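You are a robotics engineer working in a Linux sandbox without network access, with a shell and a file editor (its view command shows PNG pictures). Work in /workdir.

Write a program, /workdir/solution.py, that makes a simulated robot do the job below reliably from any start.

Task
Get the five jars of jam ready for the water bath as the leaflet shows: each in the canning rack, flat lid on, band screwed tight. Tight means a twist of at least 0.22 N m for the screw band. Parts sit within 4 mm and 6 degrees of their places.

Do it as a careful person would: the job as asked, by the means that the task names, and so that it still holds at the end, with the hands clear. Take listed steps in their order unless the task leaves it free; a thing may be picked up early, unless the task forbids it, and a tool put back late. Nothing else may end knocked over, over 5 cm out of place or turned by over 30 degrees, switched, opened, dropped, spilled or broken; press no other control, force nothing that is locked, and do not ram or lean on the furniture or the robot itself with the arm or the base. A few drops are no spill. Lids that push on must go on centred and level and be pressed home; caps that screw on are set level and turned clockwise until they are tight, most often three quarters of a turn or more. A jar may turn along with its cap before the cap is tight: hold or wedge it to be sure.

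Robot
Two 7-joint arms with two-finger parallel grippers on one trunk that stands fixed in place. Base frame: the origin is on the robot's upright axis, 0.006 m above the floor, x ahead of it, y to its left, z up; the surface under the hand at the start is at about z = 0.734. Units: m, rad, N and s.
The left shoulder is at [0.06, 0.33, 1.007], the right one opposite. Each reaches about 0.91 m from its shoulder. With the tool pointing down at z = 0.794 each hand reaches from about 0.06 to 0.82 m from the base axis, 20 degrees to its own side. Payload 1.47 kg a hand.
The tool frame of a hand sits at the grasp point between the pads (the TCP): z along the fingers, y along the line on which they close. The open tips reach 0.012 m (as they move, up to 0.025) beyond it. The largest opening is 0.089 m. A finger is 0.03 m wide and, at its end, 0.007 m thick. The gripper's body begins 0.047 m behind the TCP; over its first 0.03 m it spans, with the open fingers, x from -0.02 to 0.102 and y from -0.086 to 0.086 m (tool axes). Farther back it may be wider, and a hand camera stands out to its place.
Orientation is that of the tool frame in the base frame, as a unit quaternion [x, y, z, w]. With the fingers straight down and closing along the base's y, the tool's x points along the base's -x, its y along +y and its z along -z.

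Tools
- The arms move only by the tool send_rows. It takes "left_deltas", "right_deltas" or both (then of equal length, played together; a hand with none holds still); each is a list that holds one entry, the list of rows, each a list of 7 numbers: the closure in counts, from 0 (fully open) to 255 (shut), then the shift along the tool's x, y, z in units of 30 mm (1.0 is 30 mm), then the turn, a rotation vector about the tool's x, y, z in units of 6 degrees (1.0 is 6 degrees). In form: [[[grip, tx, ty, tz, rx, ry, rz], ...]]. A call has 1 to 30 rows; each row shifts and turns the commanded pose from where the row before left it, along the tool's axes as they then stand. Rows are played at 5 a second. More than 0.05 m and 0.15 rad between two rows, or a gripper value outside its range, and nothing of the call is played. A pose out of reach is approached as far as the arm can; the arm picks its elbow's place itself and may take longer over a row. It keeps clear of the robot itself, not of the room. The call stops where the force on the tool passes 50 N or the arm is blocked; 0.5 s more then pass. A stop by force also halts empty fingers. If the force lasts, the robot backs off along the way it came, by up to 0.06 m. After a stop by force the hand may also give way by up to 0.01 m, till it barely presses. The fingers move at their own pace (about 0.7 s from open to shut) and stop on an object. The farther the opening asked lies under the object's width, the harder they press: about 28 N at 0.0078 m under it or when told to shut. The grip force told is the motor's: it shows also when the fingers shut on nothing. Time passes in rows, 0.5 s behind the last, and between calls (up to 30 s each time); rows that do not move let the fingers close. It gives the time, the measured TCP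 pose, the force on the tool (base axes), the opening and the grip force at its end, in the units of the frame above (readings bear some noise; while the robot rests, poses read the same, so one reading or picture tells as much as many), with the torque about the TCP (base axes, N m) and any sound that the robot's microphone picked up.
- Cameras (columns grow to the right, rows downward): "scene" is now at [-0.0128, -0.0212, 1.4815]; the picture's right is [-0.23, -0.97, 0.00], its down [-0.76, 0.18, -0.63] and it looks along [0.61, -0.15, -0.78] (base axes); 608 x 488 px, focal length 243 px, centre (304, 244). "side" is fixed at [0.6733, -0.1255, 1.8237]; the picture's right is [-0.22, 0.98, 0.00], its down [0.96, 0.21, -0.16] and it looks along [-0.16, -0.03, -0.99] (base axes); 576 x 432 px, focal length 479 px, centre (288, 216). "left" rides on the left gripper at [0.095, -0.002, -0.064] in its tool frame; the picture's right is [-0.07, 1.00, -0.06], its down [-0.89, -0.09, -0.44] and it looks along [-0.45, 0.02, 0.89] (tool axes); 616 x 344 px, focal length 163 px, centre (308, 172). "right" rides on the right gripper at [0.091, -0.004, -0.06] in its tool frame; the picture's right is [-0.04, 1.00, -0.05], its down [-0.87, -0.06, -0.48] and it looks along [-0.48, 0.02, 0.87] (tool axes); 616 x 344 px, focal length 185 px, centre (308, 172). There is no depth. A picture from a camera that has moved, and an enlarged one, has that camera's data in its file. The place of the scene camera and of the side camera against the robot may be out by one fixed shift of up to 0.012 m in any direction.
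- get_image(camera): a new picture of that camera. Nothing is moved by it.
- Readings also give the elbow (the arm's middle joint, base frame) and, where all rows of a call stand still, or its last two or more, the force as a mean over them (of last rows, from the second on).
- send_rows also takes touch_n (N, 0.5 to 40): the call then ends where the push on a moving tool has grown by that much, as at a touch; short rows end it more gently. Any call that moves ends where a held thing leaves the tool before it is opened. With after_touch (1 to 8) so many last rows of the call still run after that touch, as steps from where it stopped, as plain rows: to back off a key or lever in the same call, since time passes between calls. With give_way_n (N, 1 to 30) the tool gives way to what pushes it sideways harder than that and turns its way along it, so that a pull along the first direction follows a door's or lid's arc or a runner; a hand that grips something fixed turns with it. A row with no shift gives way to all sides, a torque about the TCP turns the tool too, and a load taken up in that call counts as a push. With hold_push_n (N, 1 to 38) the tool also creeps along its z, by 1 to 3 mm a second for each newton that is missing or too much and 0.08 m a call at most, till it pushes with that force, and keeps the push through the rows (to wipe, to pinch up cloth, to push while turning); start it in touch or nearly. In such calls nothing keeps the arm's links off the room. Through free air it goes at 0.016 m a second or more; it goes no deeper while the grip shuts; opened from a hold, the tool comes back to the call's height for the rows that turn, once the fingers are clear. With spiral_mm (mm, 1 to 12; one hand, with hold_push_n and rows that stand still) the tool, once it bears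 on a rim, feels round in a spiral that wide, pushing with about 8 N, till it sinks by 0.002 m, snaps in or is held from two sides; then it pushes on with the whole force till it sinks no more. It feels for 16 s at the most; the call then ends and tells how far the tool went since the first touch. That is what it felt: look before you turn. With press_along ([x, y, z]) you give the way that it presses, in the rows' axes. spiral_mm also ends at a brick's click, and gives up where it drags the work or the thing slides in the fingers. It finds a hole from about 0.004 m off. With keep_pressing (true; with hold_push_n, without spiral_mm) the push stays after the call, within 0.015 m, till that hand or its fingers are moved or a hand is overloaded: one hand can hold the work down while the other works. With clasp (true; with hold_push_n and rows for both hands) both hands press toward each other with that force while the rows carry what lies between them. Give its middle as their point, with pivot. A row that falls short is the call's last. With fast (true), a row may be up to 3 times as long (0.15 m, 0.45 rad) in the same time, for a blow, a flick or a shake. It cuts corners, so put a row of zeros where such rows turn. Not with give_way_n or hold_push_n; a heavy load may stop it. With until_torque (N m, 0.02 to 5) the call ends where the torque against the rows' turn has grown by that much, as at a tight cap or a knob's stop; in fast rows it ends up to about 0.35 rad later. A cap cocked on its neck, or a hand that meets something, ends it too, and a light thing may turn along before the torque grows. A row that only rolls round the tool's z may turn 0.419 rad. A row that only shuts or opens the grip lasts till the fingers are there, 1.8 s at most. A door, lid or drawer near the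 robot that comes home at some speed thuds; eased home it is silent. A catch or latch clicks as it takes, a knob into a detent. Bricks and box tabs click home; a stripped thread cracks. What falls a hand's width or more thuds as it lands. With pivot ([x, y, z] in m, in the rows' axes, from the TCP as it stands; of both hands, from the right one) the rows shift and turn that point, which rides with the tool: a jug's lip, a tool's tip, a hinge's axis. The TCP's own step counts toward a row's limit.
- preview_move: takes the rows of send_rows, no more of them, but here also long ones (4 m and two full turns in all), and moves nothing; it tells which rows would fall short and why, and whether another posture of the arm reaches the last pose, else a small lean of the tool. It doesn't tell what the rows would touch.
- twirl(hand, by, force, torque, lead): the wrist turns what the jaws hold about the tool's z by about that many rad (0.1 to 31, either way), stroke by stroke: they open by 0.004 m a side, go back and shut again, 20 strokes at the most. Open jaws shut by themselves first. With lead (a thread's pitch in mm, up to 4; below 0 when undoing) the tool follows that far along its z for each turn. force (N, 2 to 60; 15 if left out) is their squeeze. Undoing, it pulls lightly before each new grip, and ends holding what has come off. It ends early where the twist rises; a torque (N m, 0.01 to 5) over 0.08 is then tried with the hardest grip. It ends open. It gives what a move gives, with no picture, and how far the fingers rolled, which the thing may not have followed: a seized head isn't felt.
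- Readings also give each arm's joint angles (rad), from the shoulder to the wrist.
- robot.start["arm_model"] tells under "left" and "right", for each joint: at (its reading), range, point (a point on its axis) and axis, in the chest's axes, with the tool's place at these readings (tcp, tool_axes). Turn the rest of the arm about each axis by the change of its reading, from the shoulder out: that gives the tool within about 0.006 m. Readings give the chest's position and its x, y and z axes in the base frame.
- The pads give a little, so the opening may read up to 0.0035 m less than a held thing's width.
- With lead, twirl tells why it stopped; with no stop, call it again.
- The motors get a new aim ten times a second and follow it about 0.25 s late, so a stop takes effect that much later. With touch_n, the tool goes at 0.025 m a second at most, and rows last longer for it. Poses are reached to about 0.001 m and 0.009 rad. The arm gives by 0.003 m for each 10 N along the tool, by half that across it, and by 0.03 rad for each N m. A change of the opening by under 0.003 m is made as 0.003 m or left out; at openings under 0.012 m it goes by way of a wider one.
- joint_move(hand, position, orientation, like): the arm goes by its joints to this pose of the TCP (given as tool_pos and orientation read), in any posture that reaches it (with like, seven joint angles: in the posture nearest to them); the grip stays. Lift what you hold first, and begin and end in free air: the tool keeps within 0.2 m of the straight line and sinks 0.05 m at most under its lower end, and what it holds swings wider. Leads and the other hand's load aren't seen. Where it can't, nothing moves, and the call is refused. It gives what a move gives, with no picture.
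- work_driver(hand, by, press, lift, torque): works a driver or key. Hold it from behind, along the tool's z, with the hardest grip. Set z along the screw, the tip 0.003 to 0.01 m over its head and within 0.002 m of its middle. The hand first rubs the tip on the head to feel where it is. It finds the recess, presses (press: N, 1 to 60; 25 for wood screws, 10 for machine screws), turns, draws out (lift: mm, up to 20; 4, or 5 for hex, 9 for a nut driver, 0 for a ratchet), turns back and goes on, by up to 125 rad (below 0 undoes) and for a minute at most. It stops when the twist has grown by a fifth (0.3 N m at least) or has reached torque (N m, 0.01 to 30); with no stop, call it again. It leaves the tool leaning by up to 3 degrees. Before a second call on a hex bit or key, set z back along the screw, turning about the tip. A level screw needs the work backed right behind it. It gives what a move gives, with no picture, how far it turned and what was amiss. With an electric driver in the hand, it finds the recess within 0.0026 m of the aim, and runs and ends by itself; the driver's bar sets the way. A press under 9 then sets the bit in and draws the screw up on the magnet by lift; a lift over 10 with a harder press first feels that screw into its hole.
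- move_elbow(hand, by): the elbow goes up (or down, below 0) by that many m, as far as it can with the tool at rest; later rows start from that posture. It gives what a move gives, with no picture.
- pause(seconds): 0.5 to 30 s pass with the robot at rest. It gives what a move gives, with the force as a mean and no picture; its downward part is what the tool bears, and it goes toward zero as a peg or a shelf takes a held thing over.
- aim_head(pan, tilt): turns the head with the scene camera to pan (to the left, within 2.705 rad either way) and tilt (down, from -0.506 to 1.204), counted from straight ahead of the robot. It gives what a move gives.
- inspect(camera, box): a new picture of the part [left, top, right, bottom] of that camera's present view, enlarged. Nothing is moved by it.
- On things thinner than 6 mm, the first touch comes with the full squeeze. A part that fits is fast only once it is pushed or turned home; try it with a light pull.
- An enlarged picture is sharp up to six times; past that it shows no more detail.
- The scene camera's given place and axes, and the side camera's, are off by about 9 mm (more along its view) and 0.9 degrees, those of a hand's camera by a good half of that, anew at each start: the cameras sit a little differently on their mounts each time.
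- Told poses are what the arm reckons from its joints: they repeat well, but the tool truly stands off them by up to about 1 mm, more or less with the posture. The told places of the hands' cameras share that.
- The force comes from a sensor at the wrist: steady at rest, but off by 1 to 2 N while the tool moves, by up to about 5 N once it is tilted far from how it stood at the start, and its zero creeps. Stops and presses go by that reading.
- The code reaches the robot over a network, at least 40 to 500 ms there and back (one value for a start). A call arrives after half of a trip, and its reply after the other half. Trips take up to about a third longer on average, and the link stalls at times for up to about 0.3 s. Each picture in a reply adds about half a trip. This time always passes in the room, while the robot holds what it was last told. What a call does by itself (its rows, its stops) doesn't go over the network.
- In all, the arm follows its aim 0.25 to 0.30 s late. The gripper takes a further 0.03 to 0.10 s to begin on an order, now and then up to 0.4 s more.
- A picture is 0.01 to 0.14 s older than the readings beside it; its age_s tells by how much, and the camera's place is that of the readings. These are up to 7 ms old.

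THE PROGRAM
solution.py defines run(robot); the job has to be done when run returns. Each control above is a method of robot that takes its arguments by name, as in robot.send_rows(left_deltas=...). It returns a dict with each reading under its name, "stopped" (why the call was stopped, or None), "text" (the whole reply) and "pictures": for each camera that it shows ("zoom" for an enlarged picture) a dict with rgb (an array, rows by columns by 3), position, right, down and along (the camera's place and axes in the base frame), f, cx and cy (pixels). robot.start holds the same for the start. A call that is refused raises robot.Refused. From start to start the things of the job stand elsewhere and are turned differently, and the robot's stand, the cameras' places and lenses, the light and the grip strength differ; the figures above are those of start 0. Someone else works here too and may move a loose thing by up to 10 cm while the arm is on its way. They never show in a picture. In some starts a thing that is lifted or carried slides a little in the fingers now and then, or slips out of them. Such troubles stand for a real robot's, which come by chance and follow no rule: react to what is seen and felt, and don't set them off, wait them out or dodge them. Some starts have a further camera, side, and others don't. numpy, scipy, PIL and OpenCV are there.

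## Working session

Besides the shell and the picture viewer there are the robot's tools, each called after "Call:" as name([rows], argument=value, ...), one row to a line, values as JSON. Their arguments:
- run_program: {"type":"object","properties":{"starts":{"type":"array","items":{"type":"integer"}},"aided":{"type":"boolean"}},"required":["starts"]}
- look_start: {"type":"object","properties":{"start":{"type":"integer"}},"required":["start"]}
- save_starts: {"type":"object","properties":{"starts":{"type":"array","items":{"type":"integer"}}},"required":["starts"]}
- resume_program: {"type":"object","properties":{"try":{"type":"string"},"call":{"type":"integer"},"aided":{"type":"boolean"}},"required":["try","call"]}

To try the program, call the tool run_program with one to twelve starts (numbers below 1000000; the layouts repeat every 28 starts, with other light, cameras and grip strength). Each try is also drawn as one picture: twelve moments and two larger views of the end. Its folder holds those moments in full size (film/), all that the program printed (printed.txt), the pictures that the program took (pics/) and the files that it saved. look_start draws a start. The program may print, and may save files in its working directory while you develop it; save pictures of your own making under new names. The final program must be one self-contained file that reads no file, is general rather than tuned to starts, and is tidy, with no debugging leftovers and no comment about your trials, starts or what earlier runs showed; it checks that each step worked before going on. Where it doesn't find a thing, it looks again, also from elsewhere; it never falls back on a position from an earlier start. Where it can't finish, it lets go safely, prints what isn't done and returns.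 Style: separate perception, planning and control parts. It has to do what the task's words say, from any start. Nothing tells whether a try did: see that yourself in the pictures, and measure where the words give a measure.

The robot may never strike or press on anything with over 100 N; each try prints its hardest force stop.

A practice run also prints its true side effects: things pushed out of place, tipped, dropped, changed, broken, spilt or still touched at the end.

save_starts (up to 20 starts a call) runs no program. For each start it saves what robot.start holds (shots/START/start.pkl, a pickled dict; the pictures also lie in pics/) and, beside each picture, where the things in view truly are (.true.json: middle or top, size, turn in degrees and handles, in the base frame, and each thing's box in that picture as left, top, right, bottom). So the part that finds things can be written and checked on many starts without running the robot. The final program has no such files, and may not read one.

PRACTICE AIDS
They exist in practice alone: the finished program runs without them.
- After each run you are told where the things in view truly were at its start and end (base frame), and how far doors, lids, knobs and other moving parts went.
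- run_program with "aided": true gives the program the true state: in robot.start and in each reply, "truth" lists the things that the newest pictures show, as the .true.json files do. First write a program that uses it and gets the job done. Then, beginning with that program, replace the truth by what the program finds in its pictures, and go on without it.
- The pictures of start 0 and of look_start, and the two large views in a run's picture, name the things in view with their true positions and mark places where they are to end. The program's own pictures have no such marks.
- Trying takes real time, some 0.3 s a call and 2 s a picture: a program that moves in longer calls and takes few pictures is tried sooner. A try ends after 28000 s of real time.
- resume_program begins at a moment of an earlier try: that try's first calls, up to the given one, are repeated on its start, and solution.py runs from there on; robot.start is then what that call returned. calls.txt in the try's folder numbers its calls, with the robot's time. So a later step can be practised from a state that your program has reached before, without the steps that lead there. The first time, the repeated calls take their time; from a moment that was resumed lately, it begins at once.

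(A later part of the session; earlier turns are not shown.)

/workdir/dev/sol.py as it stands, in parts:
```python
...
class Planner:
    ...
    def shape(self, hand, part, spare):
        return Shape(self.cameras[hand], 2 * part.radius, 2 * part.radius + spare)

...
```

```bash
cd /workdir && cat src/3_model.py
```

```text
# =============================================================================
# Planning: what the arms reach and what is in their way
# =============================================================================

class Kinematics:
    """One arm's geometry. Joint angles come as rows of seven, one row for each pose."""

    def __init__(self, model, chest):
        self.zero = np.array(model["at"])
        self.low, self.high = np.array(model["range"]).T
        self.points = chest.apply(model["point"])
        self.axes = np.array([chest.R @ unit(axis) for axis in model["axis"]])
        self.tool = chest @ Pose(np.array(model["tcp"]), turn(rotvec(np.array(model["tool_axes"]).T)))
        self.shoulder = self.points[0]
        self.roll_sign = np.sign(self.axes[6] @ self.tool.R[:, 2])
        self.length = np.linalg.norm(np.diff(self.points[[0, 3, 4]], axis=0), axis=1).sum()

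    def forward(self, angles):
        """The tool's poses, and a point on and the direction of each joint's axis."""
        link, points, axes = Pose(np.zeros((len(angles), 3)), np.eye(3)), [], []
        for point, axis, change in zip(self.points, self.axes, (angles - self.zero).T):
            points.append(link.apply(point))
            axes.append(link.R @ axis)
            R = about(axis, change)
            link = link @ Pose(point - R @ point, R)
        return link @ self.tool, np.stack(points, 1), np.stack(axes, 1)

    def elbow_up(self, goals, wrist=0.0):
        """Rough postures for the goals, with the forearm rolled by the given angle."""
        angles = np.tile([0.0, 0.25, 0.0, 1.7, wrist, 1.2, 0.0], (len(goals), 1))
        angles[:, 0] = self.axes[0, 2] * azimuth((goals.p - 0.25 * goals.R[:, :, 2] - self.shoulder).T)
        return angles

    def solve(self, goals, near=None):
        """Postures for the goals, and their costs: infinite where out of reach."""
        angles = self.elbow_up(goals) if near is None else near
        for _ in range(14):
            tool, points, axes = self.forward(angles)
            rest = tool.R.swapaxes(1, 2) @ goals.R
            roll = np.arctan2(rest[:, 1, 0] - rest[:, 0, 1], rest[:, 0, 0] + rest[:, 1, 1])
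            miss = np.c_[goals.p - tool.p, 0.2 * rotvec(goals.R @ (tool.R @ about(UP, roll)).swapaxes(1, 2))]
            rates = np.concatenate([np.cross(axes, tool.p[:, None] - points), 0.2 * axes], 2)
            change = rates @ np.linalg.solve(rates.swapaxes(1, 2) @ rates + 1e-4 * np.eye(6), miss[..., None])
            angles = angles + change[..., 0] / np.maximum(1.0, np.abs(change).max(1) / 0.4)
            angles[:, 6] = wrap(angles[:, 6] + self.roll_sign * roll)
        span = np.linalg.norm(points[:, 4] - self.shoulder, axis=1)
        leeway = np.minimum(angles - self.low, self.high - angles)
        cost = (penalty(self.length - span, 0.015, 0.06) + penalty(span, 0.17, 0.28)
                + penalty(leeway[:, :6].min(1), 0.1, 0.4) + penalty(leeway[:, 6], 0.3, 0.8)
                + penalty(np.hypot(*points[:, 3, :2].T) - TRUNK_RADIUS, 0.0, 0.04))
        return angles, np.where(np.linalg.norm(miss, axis=1) < 0.001, cost, np.inf)


def penalty(margin, least, enough):
    """0 for an ample margin, rising to 1 at the least one, infinite below it."""
    return np.where(margin < least, np.inf, np.clip((enough - margin) / (enough - least), 0, 1) ** 2)


def tip_length(opening):
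    """How far the fingertips reach beyond the tool point."""
    return np.interp(opening, [0.0, 0.042, 0.054, 0.072, 0.089], [0.025, 0.0233, 0.0215, 0.018, 0.012])


def box_distance(points, low, high):
    outside = np.maximum(low - points, points - high)
    return np.linalg.norm(np.maximum(outside, 0), axis=-1) + np.minimum(outside.max(-1), 0)


class Shape:
    """A hand as boxes in its tool frame, with the fingers anywhere between two openings."""

    def __init__(self, camera, narrow, wide):
        tip, inner, outer = tip_length(narrow), narrow / 2, wide / 2
        finger = np.array([[[-PAD_HALF_WIDTH, inner, tip - 0.04], [PAD_HALF_WIDTH, outer + 0.0075, tip]],
                           [[-0.009, inner, tip - 0.045], [0.009, outer + 0.0135, tip - 0.009]],
                           [[-0.018, inner, tip - 0.062], [0.018, outer + 0.026, tip - 0.04]],
                           [[-0.012, inner, tip - 0.095], [0.012, outer + 0.046, tip - 0.06]]])
        body = np.array([[[-0.028, -0.053, -0.09], [0.028, 0.053, -0.047]],
                         [[-0.038, -0.053, -0.16], [0.038, 0.053, -0.09]],
                         [[-0.057, -0.028, -0.122], [-0.028, 0.028, -0.083]],
                         [[-0.043, -0.058, -0.3], [0.043, 0.058, -0.16]],
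                         [[0.03, -0.008, -0.135], [camera[0], 0.008, camera[2] - 0.02]],
                         camera + np.array([[-0.015, -0.015, -0.04], [0.025, 0.015, 0.002]])])
        body += np.array([-0.004, 0.004])[:, None]
        self.boxes = np.vstack([finger, np.sort(finger * [1, -1, 1], axis=1), body])
        spacings = [0.007, 0.007, 0.02, 0.02] * 2 + [0.025] * len(body)
        self.points = np.vstack([self.skin(*box, spacing) for box, spacing in zip(self.boxes, spacings)])

    @staticmethod
    def skin(low, high, spacing):
        sides = [np.linspace(a, b, int(np.ceil((b - a) / spacing)) + 1) for a, b in zip(low, high)]
        points = np.stack(np.meshgrid(*sides), -1).reshape(-1, 3)
        return points[((points == low) | (points == high)).sum(1) >= 2]

    def distance(self, points):
        return min(box_distance(points, *box).min() for box in self.boxes)


class Obstacles:
    """The things on the table as upright cylinders, with the leaflet and the ground."""

    def __init__(self, rack, parts, leaflet, ground):
        self.rack, self.leaflet, self.ground = rack, leaflet, ground
        tops = [(rack.centre, PLATE_RADIUS), (rack.centre + UP * KNOB_HEIGHT * rack.scale, KNOB_RADIUS)]
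        tops += [(rack.seat(ring) + UP * RING_HEIGHT * rack.scale, RING_RADIUS) for ring in range(COUNT)]
        for part in parts:
            steps = JAR_PROFILE if part.kind == "jar" else [(RADIUS[part.kind], 0.0)]
            highest = part.top + UP * part.radius * np.sin(part.tilt)
            tops += [(highest - part.axis * depth * rack.scale, radius) for radius, depth in steps]
        self.cylinders = [(top, radius * rack.scale) for top, radius in tops]

    def to_leaflet(self, points):
        if self.leaflet is None:
            return np.full(np.shape(points)[:-1], np.inf)
        width, length = LEAFLET_SIZE
        return box_distance(self.leaflet.inverse().apply(points), [0.0, -width / 2, -0.1], [0.3, width / 2, length])

    def clearance(self, points):
        """For each row of points, the least distance from anything but the ground."""
        least = np.minimum(self.to_leaflet(points).min(1) - 0.01, 0.03)
        for top, radius in self.cylinders:
            rows, columns = np.nonzero(points[..., 2] < top[2] + 0.03)
            offsets = points[rows, columns] - top
            np.minimum.at(least, rows, np.maximum(np.hypot(offsets[:, 0], offsets[:, 1]) - radius, offsets[:, 2]))
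        return least

    def cost(self, poses, shape):
        """How tight the poses are for the hand; far to the sides there may be walls."""
        points = poses.apply(shape.points)
        aside = np.maximum(np.abs(points[..., 1] - self.rack.centre[1]).max(1) - 0.5, 0)
        over_ground = (points[..., 2] - self.ground.height(points)).min(1)
        return 2 * penalty(self.clearance(points), 0.0005, 0.012) + 3 * penalty(over_ground, -0.0015, 0.002) + 15 * aside


# =============================================================================
# Planning: holds, strokes and paths
# =============================================================================

YAWS = np.radians(np.arange(0, 360, 10))
LEANS = np.radians([0, 8, 16, 24, 32, -8, -16])
# For what lies far out or flat on the ground, the pads take hold with their lowest corners.
CORNER_LEANS = np.radians([20, 36, 46, 56])
# How far the fingertips go under a part's top, the preferred depth first.
DEPTHS = {"jar": (0.031,), "lid": (0.0045, 0.0028), "band": (0.012, 0.009, 0.006)}
LEAST_DEPTH = {"jar": 0.0235, "lid": 0.0025, "band": 0.004}
# How much wider than a part the jaws open, on the table and in the rack.
WIDE, SNUG = 0.018, 0.009


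def pointing(lean):
    """The tool's axes, fingers down and camera ahead, with the wrist leaning back."""
    return about(Y, -lean) @ np.diag([1.0, -1.0, -1.0])


def hold_at(part, lean, depth, edge=0.0):
    """The tool in the part's frame when that point of the fingertips' edge is so far under the top."""
    R = pointing(lean)
    return Pose(-UP * depth - R @ [edge, 0.0, tip_length(2 * part.radius)], R)


def holds_of(part):
    """The ways to hold a part, with what each costs."""
    for lean in LEANS:
        for depth in DEPTHS[part.kind]:
            if part.kind != "lid":
                depth -= PAD_HALF_WIDTH * abs(np.sin(lean)) / part.scale
            if depth >= LEAST_DEPTH[part.kind]:
                yield hold_at(part, lean, depth * part.scale), abs(lean) + 200 * (DEPTHS[part.kind][0] - depth)
    for lean, depth in product(CORNER_LEANS, DEPTHS[part.kind][:2]):
        yield hold_at(part, lean, depth * part.scale, -PAD_HALF_WIDTH), 5 + lean + 200 * (DEPTHS[part.kind][0] - depth)


def around(part, hold, yaws=YAWS):
    """The tool's poses for a hold, all round the part's axis."""
    return Pose(part.top, tilt_to(part.axis) @ about(UP, yaws)) @ hold


def aligned(pose, held, place):
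    """The tool pose nearest to this one that has the held part upright at its place."""
    R = tilt_to(pose.R @ held.axis).T @ pose.R
    return Pose(place.top - R @ held.top, R)


def between(start, goal, step):
    """Evenly spaced poses up to the goal."""
    rest = rotvec(start.R.T @ goal.R)
    count = max(np.linalg.norm(goal.p - start.p) / step, np.linalg.norm(rest) / TURN_STEP, 1)
    shares = np.linspace(0, 1, int(np.ceil(count)) + 1)[1:]
    return Pose(start.p + np.outer(shares, goal.p - start.p), start.R @ about(rest, shares))


@dataclass
class Twist:
    """Where the turning hand holds a band while the other one presses on the lid."""
    hand: str
    grip: Pose
    ready: Pose
    approach: Pose
    press: Pose
    posture: np.ndarray

    def shifted(self, shift):
        poses = (self.grip, self.ready, self.approach, self.press)
        return Twist(self.hand, *(pose.shifted(shift) for pose in poses), self.posture)


class Planner:
    def __init__(self, kinematics, cameras):
        self.kinematics, self.cameras = kinematics, cameras

    def shape(self, hand, part, spare):
        return Shape(self.cameras[hand], 2 * part.radius, 2 * part.radius + spare)

    def rate(self, hand, poses, shape, obstacles):
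        """The cost of working at each pose, coming from above, and the wrist's roll there."""
        height = obstacles.rack.table + CARRY_HEIGHT
        angles, cost = self.kinematics[hand].solve(poses.shifted(np.outer(height - poses.p[:, 2], UP)))
        fit = np.isfinite(cost)
        if fit.any():
            cost[fit] += obstacles.cost(poses[fit], shape)
        return cost, angles[:, 6]

    def hold_costs(self, hand, part, spare, obstacles):
        """For each way to hold the part, the cost of the best pose that holds it so."""
        if level_distance(part.top, self.kinematics[hand].shoulder) > 0.92:
            return np.array([np.inf for _ in holds_of(part)])
        shape = self.shape(hand, part, spare)
        poses = Pose.join([around(part, hold, YAWS[::2]) for hold, _ in holds_of(part)])
        return self.rate(hand, poses, shape, obstacles)[0].reshape(-1, len(YAWS[::2])).min(1)

    def transfer(self, parts, places, obstacles_without, busy):
        """Which hand takes which part to which place next, so that all can be served."""
        own = np.array([cost for _, cost in holds_of(parts[0])])
        picks, puts = (np.array([[self.hold_costs(hand, part, spare, obstacles_without(part)) for hand in HANDS]
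                                 for part in group]) for group, spare in ((parts, WIDE), (places, SNUG)))
        costs = (picks[:, None] + puts[None] + own).min(3) + [[[3 * part.failures]] for part in parts]
        pairs = list(zip(*linear_sum_assignment(np.minimum(costs.min(2), 50.0))))
        change = [0.0 if hand == busy else 0.2 for hand in HANDS]
        cost, i, j, h = min((costs[i, j, h] + change[h], i, j, h) for i, j in pairs for h in (0, 1))
        if not np.isfinite(cost):
            raise Mishap(f"no hand can bring a {parts[0].kind} to the rack")
        return HANDS[h], i, j, puts[j, h] + own

    def best_pose(self, hand, part, holds, spare, obstacles, roll):
        """The cheapest pose for any of the holds (with their costs), near the wrist's present roll."""
        poses = Pose.join([around(part, hold) for hold, _ in holds])
        cost, rolls = self.rate(hand, poses, self.shape(hand, part, spare), obstacles)
        cost += np.repeat([extra for _, extra in holds], len(YAWS)) + 0.06 * np.abs(rolls - roll)
        if not np.isfinite(cost.min()):
            raise Mishap(f"the {hand} hand has no room at the {part.kind}")
        return poses[cost.argmin()]

    def stroke(self, hand, band, holds, obstacles):
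        """The start and the angle of the longest clockwise turn, for the first hold that turns well."""
        strokes = []
        for rank, hold in enumerate(holds):
            poses = around(band, hold, -YAWS)
            cost, rolls = self.rate(hand, poses, self.shape(hand, band, SNUG), obstacles)
            free = np.isfinite(cost + np.roll(cost, -1)) & (np.abs(np.roll(rolls, -1) - rolls) < 1.0)
            angles = YAWS[[np.roll(free, -start).argmin() for start in range(len(YAWS))]]
            strokes.append((min(angles.max(), 3.5) - 0.2 * rank, poses[angles.argmax()], angles.max()))
        _, start, angle = max(strokes, key=lambda stroke: stroke[0])
        if angle < 0.15:
            raise Mishap(f"the {hand} hand has no room to turn the band")
        return start, angle

    def twists(self, band, obstacles):
        """The ways to tighten a band with two hands, the best first."""
        options = []
        for hand, lean, slope, skew in product(HANDS, *np.radians([[16, 23, 30], [24, 30, 36], [0, -10, 10]])):
            other = OTHER[hand]
            turner, presser = self.shape(hand, band, SNUG), Shape(self.cameras[other], PRESS_OPENING, PRESS_OPENING)
            hold = hold_at(band, -lean, DEPTHS["band"][0] * band.scale).swung(UP, skew)
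            R = pointing(np.pi / 2 - slope)
            touch = Pose(-UP * LID_RECESS * band.scale - R @ [-PAD_HALF_WIDTH, 0, tip_length(PRESS_OPENING)], R)
            gap = min(turner.distance((hold.swung(UP, swing).inverse() @ touch).apply(presser.points))
                      for swing in (-TWIST_STROKE / 2, TWIST_STROKE / 2))
            if gap < 0:
                continue
            grips = around(band, hold, YAWS + TWIST_STROKE / 2)
            ways_in = [around(band, touch.shifted(-back * X + up * UP))
                       for back, up in ((0.10, 0.08), (0.04, 0.02), (0.0, 0.0))]
            cost = (obstacles.cost(ways_in[-1], presser) + penalty(gap, 0.0, 0.006)
                    + penalty(-SIDE[other] * np.sin(YAWS), 0.3, 0.9) + lean + 3 * slope + 2 * abs(skew))
            for poses in (grips, grips.swung(band.top, -TWIST_STROKE)):
                cost += self.kinematics[hand].solve(poses.shifted(HOVER * UP))[1] + obstacles.cost(poses, turner)
            for poses in ways_in[::-2]:
                angles, strain = self.kinematics[other].solve(poses, self.kinematics[other].elbow_up(poses, 0.9))
                cost += strain + penalty(angles[:, 5], 0.4, 0.9)
            options += [(cost[k], Twist(hand, grips[k], *(poses[k] for poses in ways_in), angles[k]))
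                        for k in np.flatnonzero(np.isfinite(cost))]
        return [twist for _, twist in sorted(options, key=lambda option: option[0])]

    def detour(self, hand, start, goal, obstacles):
        """The postures, if any, that an arm must pass between two postures in free air to keep clear of things."""
        kinematics, skin = self.kinematics[hand], Shape(self.cameras[hand], 0.05, 0.08).points

        def is_clear(postures, margin):
            poses = kinematics.forward(np.vstack([np.linspace(a, b, 15) for a, b in zip(postures, postures[1:])]))[0]
            room = obstacles.to_leaflet(poses.apply(skin)).min(1) if obstacles else np.ones(2)
            heights = poses.p[:, 2]
            return heights.min() > heights[[0, -1]].min() - 0.008 and room.min() > min(*room[[0, -1]], margin) - 0.003

        for margin in (0.03, 0.015):
            if is_clear([start, goal], margin):
                return []
            for back, up, shares in product(np.arange(5) * 0.04, (0.02, 0.05, 0.09), ([0.5], [0.1], [0.9], [0.1, 0.9])):
                near = start + np.outer(shares, goal - start)
                detour, cost = kinematics.solve(kinematics.forward(near)[0].shifted(up * UP - back * X), near)
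                if np.isfinite(cost).all() and is_clear([start, *detour, goal], margin):
                    return detour
        raise NoWay(f"there is no clear way for the {hand} hand")

    def lookouts(self, hand, point, obstacles, attitudes):
        """Poses in reach from which the hand's camera sees the point, turned and tilted as asked."""
        kinematics, shape = self.kinematics[hand], Shape(self.cameras[hand], 0.05, 0.089)
        outward = about(UP, azimuth(point - kinematics.shoulder))
        for yaw, back, aside in attitudes:
            R = outward @ turn([aside, -back, 0.0]) @ about(UP, yaw) @ pointing(0.0)
            place = point - 0.12 * R[:, 2] - 0.03 * R[:, 0]
            place[2] = obstacles.rack.table + CARRY_HEIGHT
            poses = Pose(place - np.outer(np.arange(0, 0.16, 0.01), outward[:, 0]), R)
            good = (kinematics.solve(poses)[1] < 1.5) & (obstacles.clearance(poses.apply(shape.points)) > 0.025)
            if good.any():
                yield poses[good.argmax()]

    def side_lookouts(self, hand, pose, obstacles):
        """The pose rolled so that the hand's camera looks from another side, if there is room for that."""
        (angles,), _ = self.kinematics[hand].solve(pose[None])
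        for change in np.array([-0.9, 0.9, -0.5, 0.5]) * np.copysign(1.0, angles[6]):
            rolled = Pose(pose.p, pose.R @ about(UP, change * self.kinematics[hand].roll_sign))
            room = obstacles.clearance(rolled[None].apply(Shape(self.cameras[hand], 0.05, 0.089).points))
            if abs(angles[6] + change) < 2.7 and room[0] > 0.02:
                return [rolled]
        return []

    def park(self, hand):
        """High and to its own side, out of the head camera's way."""
        return Pose(np.array([0.33, 0.38 * SIDE[hand], 1.12]), about(UP, -0.5 * SIDE[hand]) @ pointing(0.0))
```

```bash
cd /workdir; ls dev runs | head -120; cat tr.sh ln.sh
```

```text
dev:
ab.py
ab2.py
ab3.py
base.py
cal.pkl
e1.py
e2.py
e3.py
e4.py
e5.py
e6.py
e7.py
e8.py
ed.py
fits.pkl
grid.py
harness.py
jam.py
lib.py
lidyaw.py
play.py
press.py
qstat.py
r1.py
rackmove.py
show.py
slides.py
sol.py
steps.py
strokes.py
t.py
t_cand.py
t_fit.py
t_held.py
t_leaf.py
t_map.py
t_plan.py
t_rack.py
t_ref.py
t_res.py
t_ring.py
t_ring2.py
t_stereo.py
t_survey.py
t_twist.py
t_twist2.py
total.py
v1.py
v2.py
v3.py
x_ab.py
x_bypass.py
x_clean.py
x_dither.py
x_jars.py
x_top.py
x_torque.py
x_wedge.py
yaws.py

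runs:
002_start1
004_start1
005_start1
006_start1
007_start1
008_start1
009_start1
010_start1
011_start1
012_start0
012_start5
012_start9
013_start31
013_start39
013_start41
013_start43
014_start1
015_start1
015_start2
015_start3
015_start4
016_start3
016_start4
016_start5
017_start3
018_start0
018_start10
018_start11
018_start12
018_start13
018_start15
018_start2
018_start5
018_start6
018_start7
018_start8
018_start9
019_start10
020_start2
021_start0
021_start1
021_start12
021_start13
021_start14
021_start16
021_start17
021_start3
021_start37
021_start4
021_start6
021_start8
022_start13
023_start13
024_start0
024_start1
024_start17
024_start4
024_start6
#!/bin/bash
# tr.sh RUN [lines before] [max troubles]
grep -B${2:-2} -m${3:-20} TROUBLE runs/$1/trace.txt | sed -e "s/{'touch_n': \([0-9.]*\)}/tn\1/; s/; the commanded pose is now the measured one//; s/  */ /g; s/, / /g" | cut -c1-250
#!/bin/bash
# ln.sh RUN from to
awk -v a=$2 -v b=$3 '{ if (match($0,/#[0-9]+/)) n=substr($0,RSTART+1,RLENGTH-1)+0; if (n>=a && n<=b) print }' runs/$1/trace.txt | sed -e "s/{'touch_n': \([0-9.]*\)}/tn\1/; s/; the commanded pose is now the measured one//; s/  */ /g; s/, / /g; s/\[('[a-z]*_still pressing with' [0-9]*)\]//" | cut -c1-${4:-250}
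```

```bash
cd /workdir && grep -h "   X" runs/032_start*/trace.txt | cut -c1-200 | head -70
```

```text
   X slide 3.7 True N 26 band [ 0. -0.] t0 rack [0.596, -0.201]
   X 0 -0.009 0.012 plain T 30 34 r -1 | push T 34 40 r 0 | wedge T 27 35 r 4 | band [-1.  2.] t1 rack [0.596, -0.2] back 4
   X 1 0.007 0.016 plain T 33 30 r 5 | push T 22 35 r 4 | wedge T 32 39 r 5 | band [-1.  2.] t0 rack [0.595, -0.2] back 4
   X 2 -0.011 0.01 plain T 31 30 r 5 | push T 23 35 r 6 | wedge T 29 28 r 6 | band [-2.  1.] t1 rack [0.595, -0.199] back 5
   X 3 0 0.022 plain T 35 36 r 6 | push T 43 43 r 6 | wedge T 32 28 r 6 | band [-2.  1.] t0 rack [0.595, -0.199] back 6
   X slide 4.1 True N 32 band [ 1. -0.] t0 rack [0.594, -0.199]
   X 0 0.007 0.016 plain T 37 45 r 6 | push T 23 51 r 7 | wedge T 25 31 r 7 | band [-1. -0.] t0 rack [0.594, -0.2] back 0
   X 1 -0.011 0.01 plain T 18 31 r 5 | push T 38 25 r 6 | wedge T 26 40 r 8 | band [-1.  1.] t0 rack [0.593, -0.2] back 6
   X 2 0 0.022 plain T 23 40 r 7 | push T 38 21 r 7 | wedge T 36 30 r 7 | band [-2.  1.] t0 rack [0.593, -0.201] back 7
   X 3 -0.009 0.012 plain T 29 32 r 7 | push T 44 45 r 8 | wedge T 21 19 r 7 | band [-2.  1.] t0 rack [0.593, -0.202] back 7
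   X slide 0.6 True N 32 band [ 1. -1.] t0 rack [0.592, -0.202]
   X 0 0 0.022 plain T 43 18 r 0 | push T 43 26 r 0 | wedge T 37 55 r 9 | band [-2.  0.] t0 rack [0.594, -0.202] back 9
   X 1 -0.009 0.012 plain T 38 35 r 10 | push T 32 17 r 9 | wedge T 35 30 r 9 | band [-3.  1.] t0 rack [0.595, -0.201] back 10
   X 2 0.007 0.016 plain T 41 45 r 10 | push T 28 40 r 9 | wedge T 31 28 r 9 | band [-3.  2.] t0 rack [0.596, -0.201] back 10
   X 3 -0.011 0.01 plain T 31 40 r 10 | push T 31 17 r 9 | wedge T 43 36 r 10 | band [-5.  1.] t0 rack [0.596, -0.2] back 10
   X slide 4.4 True N 31 band [1. 0.] t0 rack [0.592, 0.036]
   X 0 -0.009 0.012 plain T 12 33 r 1 | push T 20 14 r 5 | wedge T 35 22 r 6 | band [0. 0.] t1 rack [0.592, 0.036] back 6
   X 1 0.007 0.016 plain T 29 28 r 7 | push T 22 14 r 6 | wedge T 19 16 r 7 | band [-1.  0.] t0 rack [0.591, 0.035] back -2
   X 2 -0.011 0.01 plain T 21 17 r 4 | push T 32 33 r 6 | wedge T 15 18 r 6 | band [-1.  1.] t0 rack [0.591, 0.035] back 6
   X 3 0 0.022 plain T 30 40 r 6 | push T 20 28 r 6 | wedge T 15 20 r 6 | band [-2.  1.] t0 rack [0.59, 0.035] back 5
   X slide 0.3 True N 32 band [1. 0.] t0 rack [0.59, 0.035]
   X 0 0.007 0.016 plain T 26 13 r 5 | push T 33 22 r 6 | wedge T 24 33 r 8 | band [-2.  0.] t0 rack [0.591, 0.035] back 8
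   X 1 -0.011 0.01 plain T 26 30 r 8 | push T 25 8 r 8 | wedge T 22 22 r 8 | band [-3.  1.] t0 rack [0.592, 0.035] back 8
   X 2 0 0.022 plain T 26 37 r 9 | push T 19 12 r 8 | wedge T 22 25 r 8 | band [-3.  2.] t0 rack [0.593, 0.035] back 8
   X 3 -0.009 0.012 plain T 24 18 r 8 | push T 19 6 r 8 | wedge T 28 23 r 8 | band [-5.  2.] t0 rack [0.594, 0.036] back 5
   X slide 0.3 True N 32 band [-0.  0.] t0 rack [0.594, 0.036]
   X 0 0.007 0.016 plain T 35 34 r 0 | push T 17 25 r 0 | wedge T 19 26 r 0 | band [-0.  0.] t0 rack [0.595, 0.036] back 0
   X 1 -0.011 0.01 plain T 32 28 r 5 | push T 33 45 r 7 | wedge T 6 40 r 7 | band [-1.  2.] t0 rack [0.596, 0.035] back 7
   X slide 0.2 True N 30 band [1. 0.] t0 rack [0.596, 0.035]
   X 0 0 0.022 plain T 15 8 r 1 | push T 21 17 r 1 | wedge T 5 12 r 1 | band [-1.  1.] t0 rack [0.597, 0.035] back 0
   X 1 -0.009 0.012 plain T 36 27 r 0 | push T 10 39 r 1 | wedge T 3 33 r 1 | band [-1.  2.] t0 rack [0.598, 0.035] back 1
   X 2 0.007 0.016 plain T 23 17 r 1 | push T 27 23 r 1 | wedge T 16 22 r 1 | band [-3.  2.] t0 rack [0.599, 0.034] back 1
   X 3 -0.011 0.01 plain T 23 32 r 0 | push T 18 28 r 1 | wedge T 5 20 r 1 | band [-5.  4.] t0 rack [0.6, 0.034] back 0
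   X slide 4.2 True N 29 band [-0.  0.] t1 rack [0.507, -0.208]
   X 0 0.007 0.016 plain T 25 27 r 5 | push T 20 18 r 6 | wedge T 21 19 r 6 | band [-0.  0.] t0 rack [0.507, -0.207] back -1
   X 1 -0.011 0.01 plain T 21 10 r 1 | push T 28 21 r 7 | wedge T 28 37 r 8 | band [-2.  1.] t0 rack [0.507, -0.207] back 2
   X 2 0 0.022 plain T 32 37 r 3 | push T 24 7 r 5 | wedge T 21 19 r 6 | band [-2.  1.] t0 rack [0.507, -0.207] back 1
   X 3 -0.009 0.012 plain T 22 20 r 1 | push T 30 39 r 1 | wedge T 10 15 r 5 | band [-3.  2.] t0 rack [0.506, -0.206] back -2
   X slide 3.0 True N 30 band [ 0. -0.] t0 rack [0.506, -0.206]
   X 0 -0.009 0.012 plain T 28 22 r 1 | push T 20 25 r 0 | wedge T 23 22 r 0 | band [-1. -0.] t0 rack [0.507, -0.206] back 0
   X 1 0.007 0.016 plain T 37 26 r 5 | push T 45 49 r 7 | wedge T 16 51 r 8 | band [-1.  2.] t0 rack [0.508, -0.205] back 7
   X 2 -0.011 0.01 plain T 27 27 r 8 | push T 21 13 r 8 | wedge T 27 22 r 8 | band [-2.  0.] t0 rack [0.509, -0.205] back 6
   X 3 0 0.022 plain T 39 43 r 7 | push T 15 25 r 7 | wedge T 23 36 r 7 | band [-3.  2.] t0 rack [0.51, -0.204] back -1
   X slide 1.2 True N 28 band [0. 0.] t0 rack [0.509, -0.204]
   X 0 -0.009 0.012 plain T 16 35 r -1 | push T 27 18 r 3 | wedge T 37 36 r 5 | band [1. 1.] t1 rack [0.509, -0.204] back 6
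   X 1 0.007 0.016 plain T 32 28 r 6 | push T 21 29 r 5 | wedge T 27 26 r 6 | band [1. 1.] t0 rack [0.509, -0.203] back 6
   X 2 -0.011 0.01 plain T 29 23 r 6 | push T 43 44 r 6 | wedge T 24 31 r 6 | band [-1.  2.] t0 rack [0.508, -0.203] back 6
   X 3 0 0.022 plain T 36 39 r 6 | push T 23 27 r 6 | wedge T 22 7 r 6 | band [-2.  2.] t0 rack [0.508, -0.202] back 5
   X slide 4.1 True N 30 band [-0.  2.] t0 rack [0.55, 0.087]
   X 0 0.007 0.016 plain T 39 31 r 0 | push T 26 17 r 1 | wedge T 35 30 r 5 | band [-2.  2.] t0 rack [0.55, 0.087] back -1
   X 1 -0.011 0.01 plain T 29 20 r 0 | push T 6 24 r 0 | wedge T 22 10 r 0 | band [-2.  2.] t0 rack [0.55, 0.086] back 0
   X 2 0 0.022 plain T 35 36 r 0 | push T 7 49 r 0 | wedge T 24 15 r 0 | band [-3.  3.] t0 rack [0.549, 0.086] back -1
   X 3 -0.009 0.012 plain T 33 31 r -1 | push T 28 33 r 0 | wedge T 15 17 r 3 | band [-4.  3.] t0 rack [0.549, 0.085] back -2
   X slide 5.0 True N 31 band [-1.  2.] t0 rack [0.548, 0.085]
   X 0 -0.011 0.01 plain T 25 29 r 3 | push T 9 27 r 4 | wedge T 28 17 r 4 | band [-2.  2.] t0 rack [0.548, 0.085] back -1
   X 1 0 0.022 plain T 27 24 r -1 | push T 26 21 r -1 | wedge T 14 15 r 4 | band [-3.  3.] t0 rack [0.547, 0.085] back -1
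   X 2 -0.009 0.012 plain T 27 30 r 4 | push T 13 38 r 4 | wedge T 30 17 r 5 | band [-3.  3.] t0 rack [0.547, 0.084] back -1
   X 3 0.007 0.016 plain T 21 32 r 3 | push T 29 18 r 4 | wedge T 18 6 r 5 | band [-3.  4.] t0 rack [0.546, 0.084] back 5
   X slide 0.8 True N 32 band [-1. -0.] t1 rack [0.546, 0.084]
   X 0 -0.009 0.012 plain T 29 32 r 6 | push T 9 44 r 7 | wedge T 27 39 r 7 | band [-3. -1.] t0 rack [0.547, 0.084] back 0
   X 1 0.007 0.016 plain T 34 41 r 0 | push T 19 35 r 1 | wedge T 24 23 r 5 | band [-2.  1.] t0 rack [0.548, 0.084] back -3
   X 2 -0.011 0.01 plain T 22 9 r -1 | push T 30 36 r 6 | wedge T 11 52 r 7 | band [-4.  2.] t0 rack [0.549, 0.085] back 1
   X 3 0 0.022 plain T 40 45 r 7 | push T 17 24 r 6 | wedge T 26 26 r 7 | band [-4.  3.] t0 rack [0.55, 0.085] back -2
   X slide 4.5 True N 28 band [ 1. -0.] t1 rack [0.545, -0.187]
   X 0 0 0.022 plain T 39 40 r 0 | push T 16 29 r 3 | wedge T 26 22 r 4 | band [ 1. -0.] t0 rack [0.545, -0.187] back -2
   X 1 -0.009 0.012 plain T 27 11 r 3 | push T 28 29 r 5 | wedge T 35 42 r 6 | band [ 1. -0.] t1 rack [0.545, -0.187] back 6
   X 2 0.007 0.016 plain T 42 47 r 6 | push T 29 18 r 7 | wedge T 28 14 r 6 | band [-0.  1.] t0 rack [0.544, -0.186] back 6
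   X 3 -0.011 0.01 plain T 19 32 r 6 | push T 30 32 r 6 | wedge T 23 28 r 6 | band [-1.  1.] t0 rack [0.544, -0.186] back 6
   X slide 0.4 True N 30 band [1. 0.] t0 rack [0.544, -0.186]
   X 0 -0.009 0.012 plain T 34 38 r 0 | push T 19 40 r 6 | wedge T 28 36 r 5 | band [-2.  0.] t0 rack [0.545, -0.186] back -1
```

```bash
cd /workdir && ls runs | tail -30; ls runs/032_start1 runs/032_start1/film; ls runs/032_start1/pics | wc -l; grep -n "fit" runs/032_start1/trace.txt | tail -8 | cut -c1-200; cat dev/show.py
```

```text
021_start4
021_start6
021_start8
022_start13
023_start13
024_start0
024_start1
024_start17
024_start4
024_start6
025_start13
026_start13
027_start13
028_start13
029_start13
030_start13
031_start0
031_start1
031_start12
031_start17
031_start3
031_start4
031_start6
031_start8
032_start0
032_start1
032_start12
032_start17
032_start4
032_start6
runs/032_start1:
calls.txt
checks.pkl
film
film.png
pics
points.pkl
printed.txt
solution.py
trace.txt

runs/032_start1/film:
00_0s.png
01_45s.png
02_105s.png
03_169s.png
04_261s.png
05_395s.png
06_602s.png
07_741s.png
08_911s.png
09_1122s.png
10_1458s.png
11_1736s.png
414
366:   #382 fit release>confirm>look band [537.2  -4.9 819.6] moved [0.8 1.7 0. ] tilt 0.8 score 0.89 band | ERR [ 0.1  0.2 -0.6] tilt 0 yaw -166 jar -162.0
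371:   #386 fit tighten>look band [614.4 102.8 819.1] moved [ 0.3 -0.5 -0.8] tilt 0.6 score 0.77 band | ERR [-0.6 -0.2 -1.1] tilt 0 yaw -169 jar 151.0
537:   #565 fit tighten>confirm>look band [608.1 100.9 819.4] moved [-6.  -2.3 -0.2] tilt 0.7 score 0.83 band | ERR [ 0.1  0.  -0.9] tilt 0 yaw 142 jar 107.0
543:   #570 fit tighten>look band [533.9  74.6 819. ] moved [-2.1 -1.7 -1. ] tilt 0.8 score 0.73 band | ERR [-0.1  0.5 -1.2] tilt 0 yaw 100 jar -24.0
718:   #758 fit tighten>confirm>look band [538.1  78.4 819.4] moved [ 2.2  2.1 -0.1] tilt 0.6 score 0.81 band | ERR [ 0.1  0.4 -0.8] tilt 0 yaw 82 jar -37.0
724:   #763 fit tighten>look band [538.5  -7.1 818.7] moved [ 1.4 -2.2 -0.9] tilt 0.5 score 0.74 band | ERR [-0.5 -0.  -1.6] tilt 0 yaw -167 jar -163.0
827:   #871 fit tighten>look band [540.9  -7.7 819. ] moved [ 3.7 -2.8 -0.6] tilt 1.0 score 0.75 band | ERR [-0.2 -0.6 -1.2] tilt 0 yaw 169 jar -180.0
998:   #1055 fit tighten>confirm>look band [543.1 -12.3 819.2] moved [ 5.9 -7.4 -0.4] tilt 0.5 score 0.82 band | ERR [-0.9 -0.2 -1.1] tilt 0 yaw 139 jar 151.0
# show.py RUN n n n ... : fits at these call numbers (raw view + overlay)
from lib import *
C=checks(sys.argv[1]); ims=[]
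for n in sys.argv[2:]:
    for c in C:
        if c['n']==int(n):
            v=c['view']; k=260/max(v.rgb.shape[:2]); ims.append(cv2.resize(v.rgb,None,fx=k,fy=k,interpolation=cv2.INTER_AREA)); ims.append(draw(v,c['part'],n,260))
montage(ims,6 if len(ims)>4 else len(ims))
```

```bash
cd /workdir && ls runs/032_start1/pics | grep -v json | sed -n 130,215p | tr '\n' ' '; cat dev/lib.py | head -60
```

```text
329_zoom.png 332_zoom.png 336_zoom.png 338_zoom.png 339_zoom.png 343_zoom.png 353_zoom.png 366_zoom.png 374_zoom.png 379_zoom.png 381_zoom.png 384_zoom.png 388_zoom.png 391_zoom.png 393_zoom.png 394_zoom.png 398_zoom.png 409_zoom.png 421_zoom.png 430_zoom.png 434_zoom.png 440_zoom.png 443_zoom.png 460_zoom.png 467_zoom.png 474_zoom.png 485_zoom.png 501_zoom.png 509_zoom.png 516_zoom.png 526_zoom.png 544_zoom.png 551_zoom.png 558_zoom.png 569_zoom.png 586_zoom.png 592_zoom.png 599_zoom.png 611_zoom.png 619_zoom.png 624_zoom.png 630_zoom.png 637_zoom.png 655_zoom.png 662_zoom.png 670_zoom.png 680_zoom.png 698_zoom.png 705_zoom.png 713_zoom.png 724_zoom.png 742_zoom.png 749_zoom.png 757_zoom.png 768_zoom.png 784_zoom.png 791_zoom.png 799_zoom.png 809_zoom.png 817_zoom.png 822_zoom.png 829_zoom.png 836_zoom.png 854_zoom.png 861_zoom.png 868_zoom.png 877_zoom.png 896_zoom.png 902_zoom.png 909_zoom.png 919_zoom.png 933_zoom.png 940_zoom.png 946_zoom.png 961_zoom.png 968_zoom.png 975_zoom.png 986_zoom.png import glob,pickle,time,sys
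src=''.join(open(f).read() for f in sorted(glob.glob('/workdir/src/*.py')))
open('/workdir/dev/sol.py','w').write(src)
sys.path.insert(0,'/workdir/dev')
from sol import *
import sol
np.set_printoptions(precision=2,suppress=True,linewidth=200)
def montage(ims,cols,name='m'):
    H=max(i.shape[0] for i in ims); W=max(i.shape[1] for i in ims); out=[]
    for i in ims:
        o=np.zeros((H,W,3),np.uint8); o[:i.shape[0],:i.shape[1]]=i if i.ndim==3 else i[...,None]; out.append(o)
    while len(out)%cols: out.append(np.zeros_like(out[0]))
    cv2.imwrite(f'/workdir/pics/{name}.png',np.vstack([np.hstack(out[i:i+cols]) for i in range(0,len(out),cols)])[:,:,::-1])
NAMES={'canning jar':'jar','screw band':'band','flat lid':'lid'}
def draw(v,part,txt='',px=220):
    a=v.aimed(part.middle,0.05,0.1/px); im=a.rgb.copy()
    for u in outline(part,a)[1]: cv2.circle(im,tuple(int(x) for x in np.round(u*8)),6,(0,255,0),-1,cv2.LINE_AA,3)
    cv2.putText(im,'%s %.2f T%.0f'%(txt,part.score,np.degrees(part.tilt)),(2,12),0,.4,(255,255,0))
    return im
def rich(x):
    if isinstance(x, tuple) and len(x) == 3 and isinstance(x[0], str) and x[0] == '@':
        o = object.__new__(getattr(sol,x[1])); vars(o).update(rich(x[2]))
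        if x[1]=='View' and o.rgb.ndim<3: o.rgb=np.ascontiguousarray(cv2.imdecode(o.rgb,1)[...,::-1])
        return o
    if isinstance(x, dict): return {k: rich(v) for k, v in x.items()}
    if isinstance(x, list): return [rich(v) for v in x]
    return x
def rundir(r):
    g=sorted(glob.glob(f'/workdir/runs/{r}*')); return g[0] if f'/workdir/runs/{r}' not in g else f'/workdir/runs/{r}'
def checks(r): return rich(pickle.load(open(rundir(r)+'/checks.pkl','rb')))
class FakeRobot:
    class Refused(Exception): pass
    def __init__(s,start): s.start=start
def job_at(r,n):
    P=pickle.load(open(rundir(r)+'/points.pkl','rb'))
    n=max(k for k in P if k!='start' and k<=n); st=rich(P[n])
    J=Job(FakeRobot(P['start'])); vars(J).update(st['job']); J.cameras.errors=st['errors']; J.arms['left'].readings.update(st['readings'])
    return J
```

View /workdir/runs/032_start1/film.png

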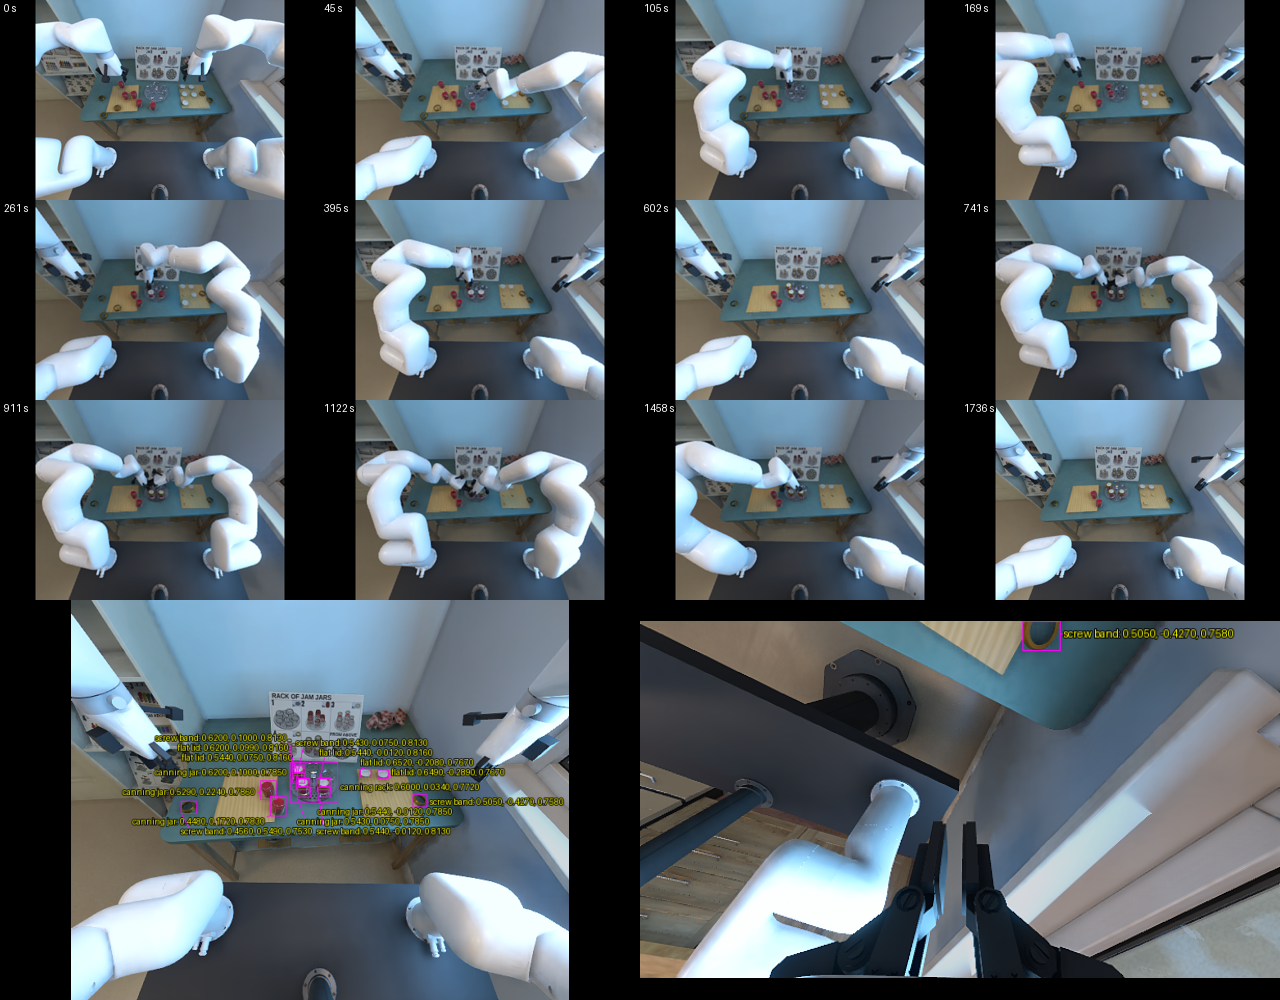

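```bash
cd /workdir && python -c "
import cv2,numpy as np
ims=[cv2.imread(f'runs/032_start1/pics/{n}_zoom.png') for n in (394,398,586,592)]
print([i.shape for i in ims])
ims=[cv2.resize(i,None,fx=520/i.shape[0],fy=520/i.shape[0]) for i in ims]
W=max(i.shape[1] for i in ims)
ims=[np.pad(i,((0,0),(0,W-i.shape[1]),(0,0))) for i in ims]
cv2.imwrite('pics/m.png',np.vstack([np.hstack(ims[:2]),np.hstack(ims[2:])]))"
```

```text
[(344, 616, 3), (344, 616, 3), (344, 616, 3), (344, 616, 3)]
```

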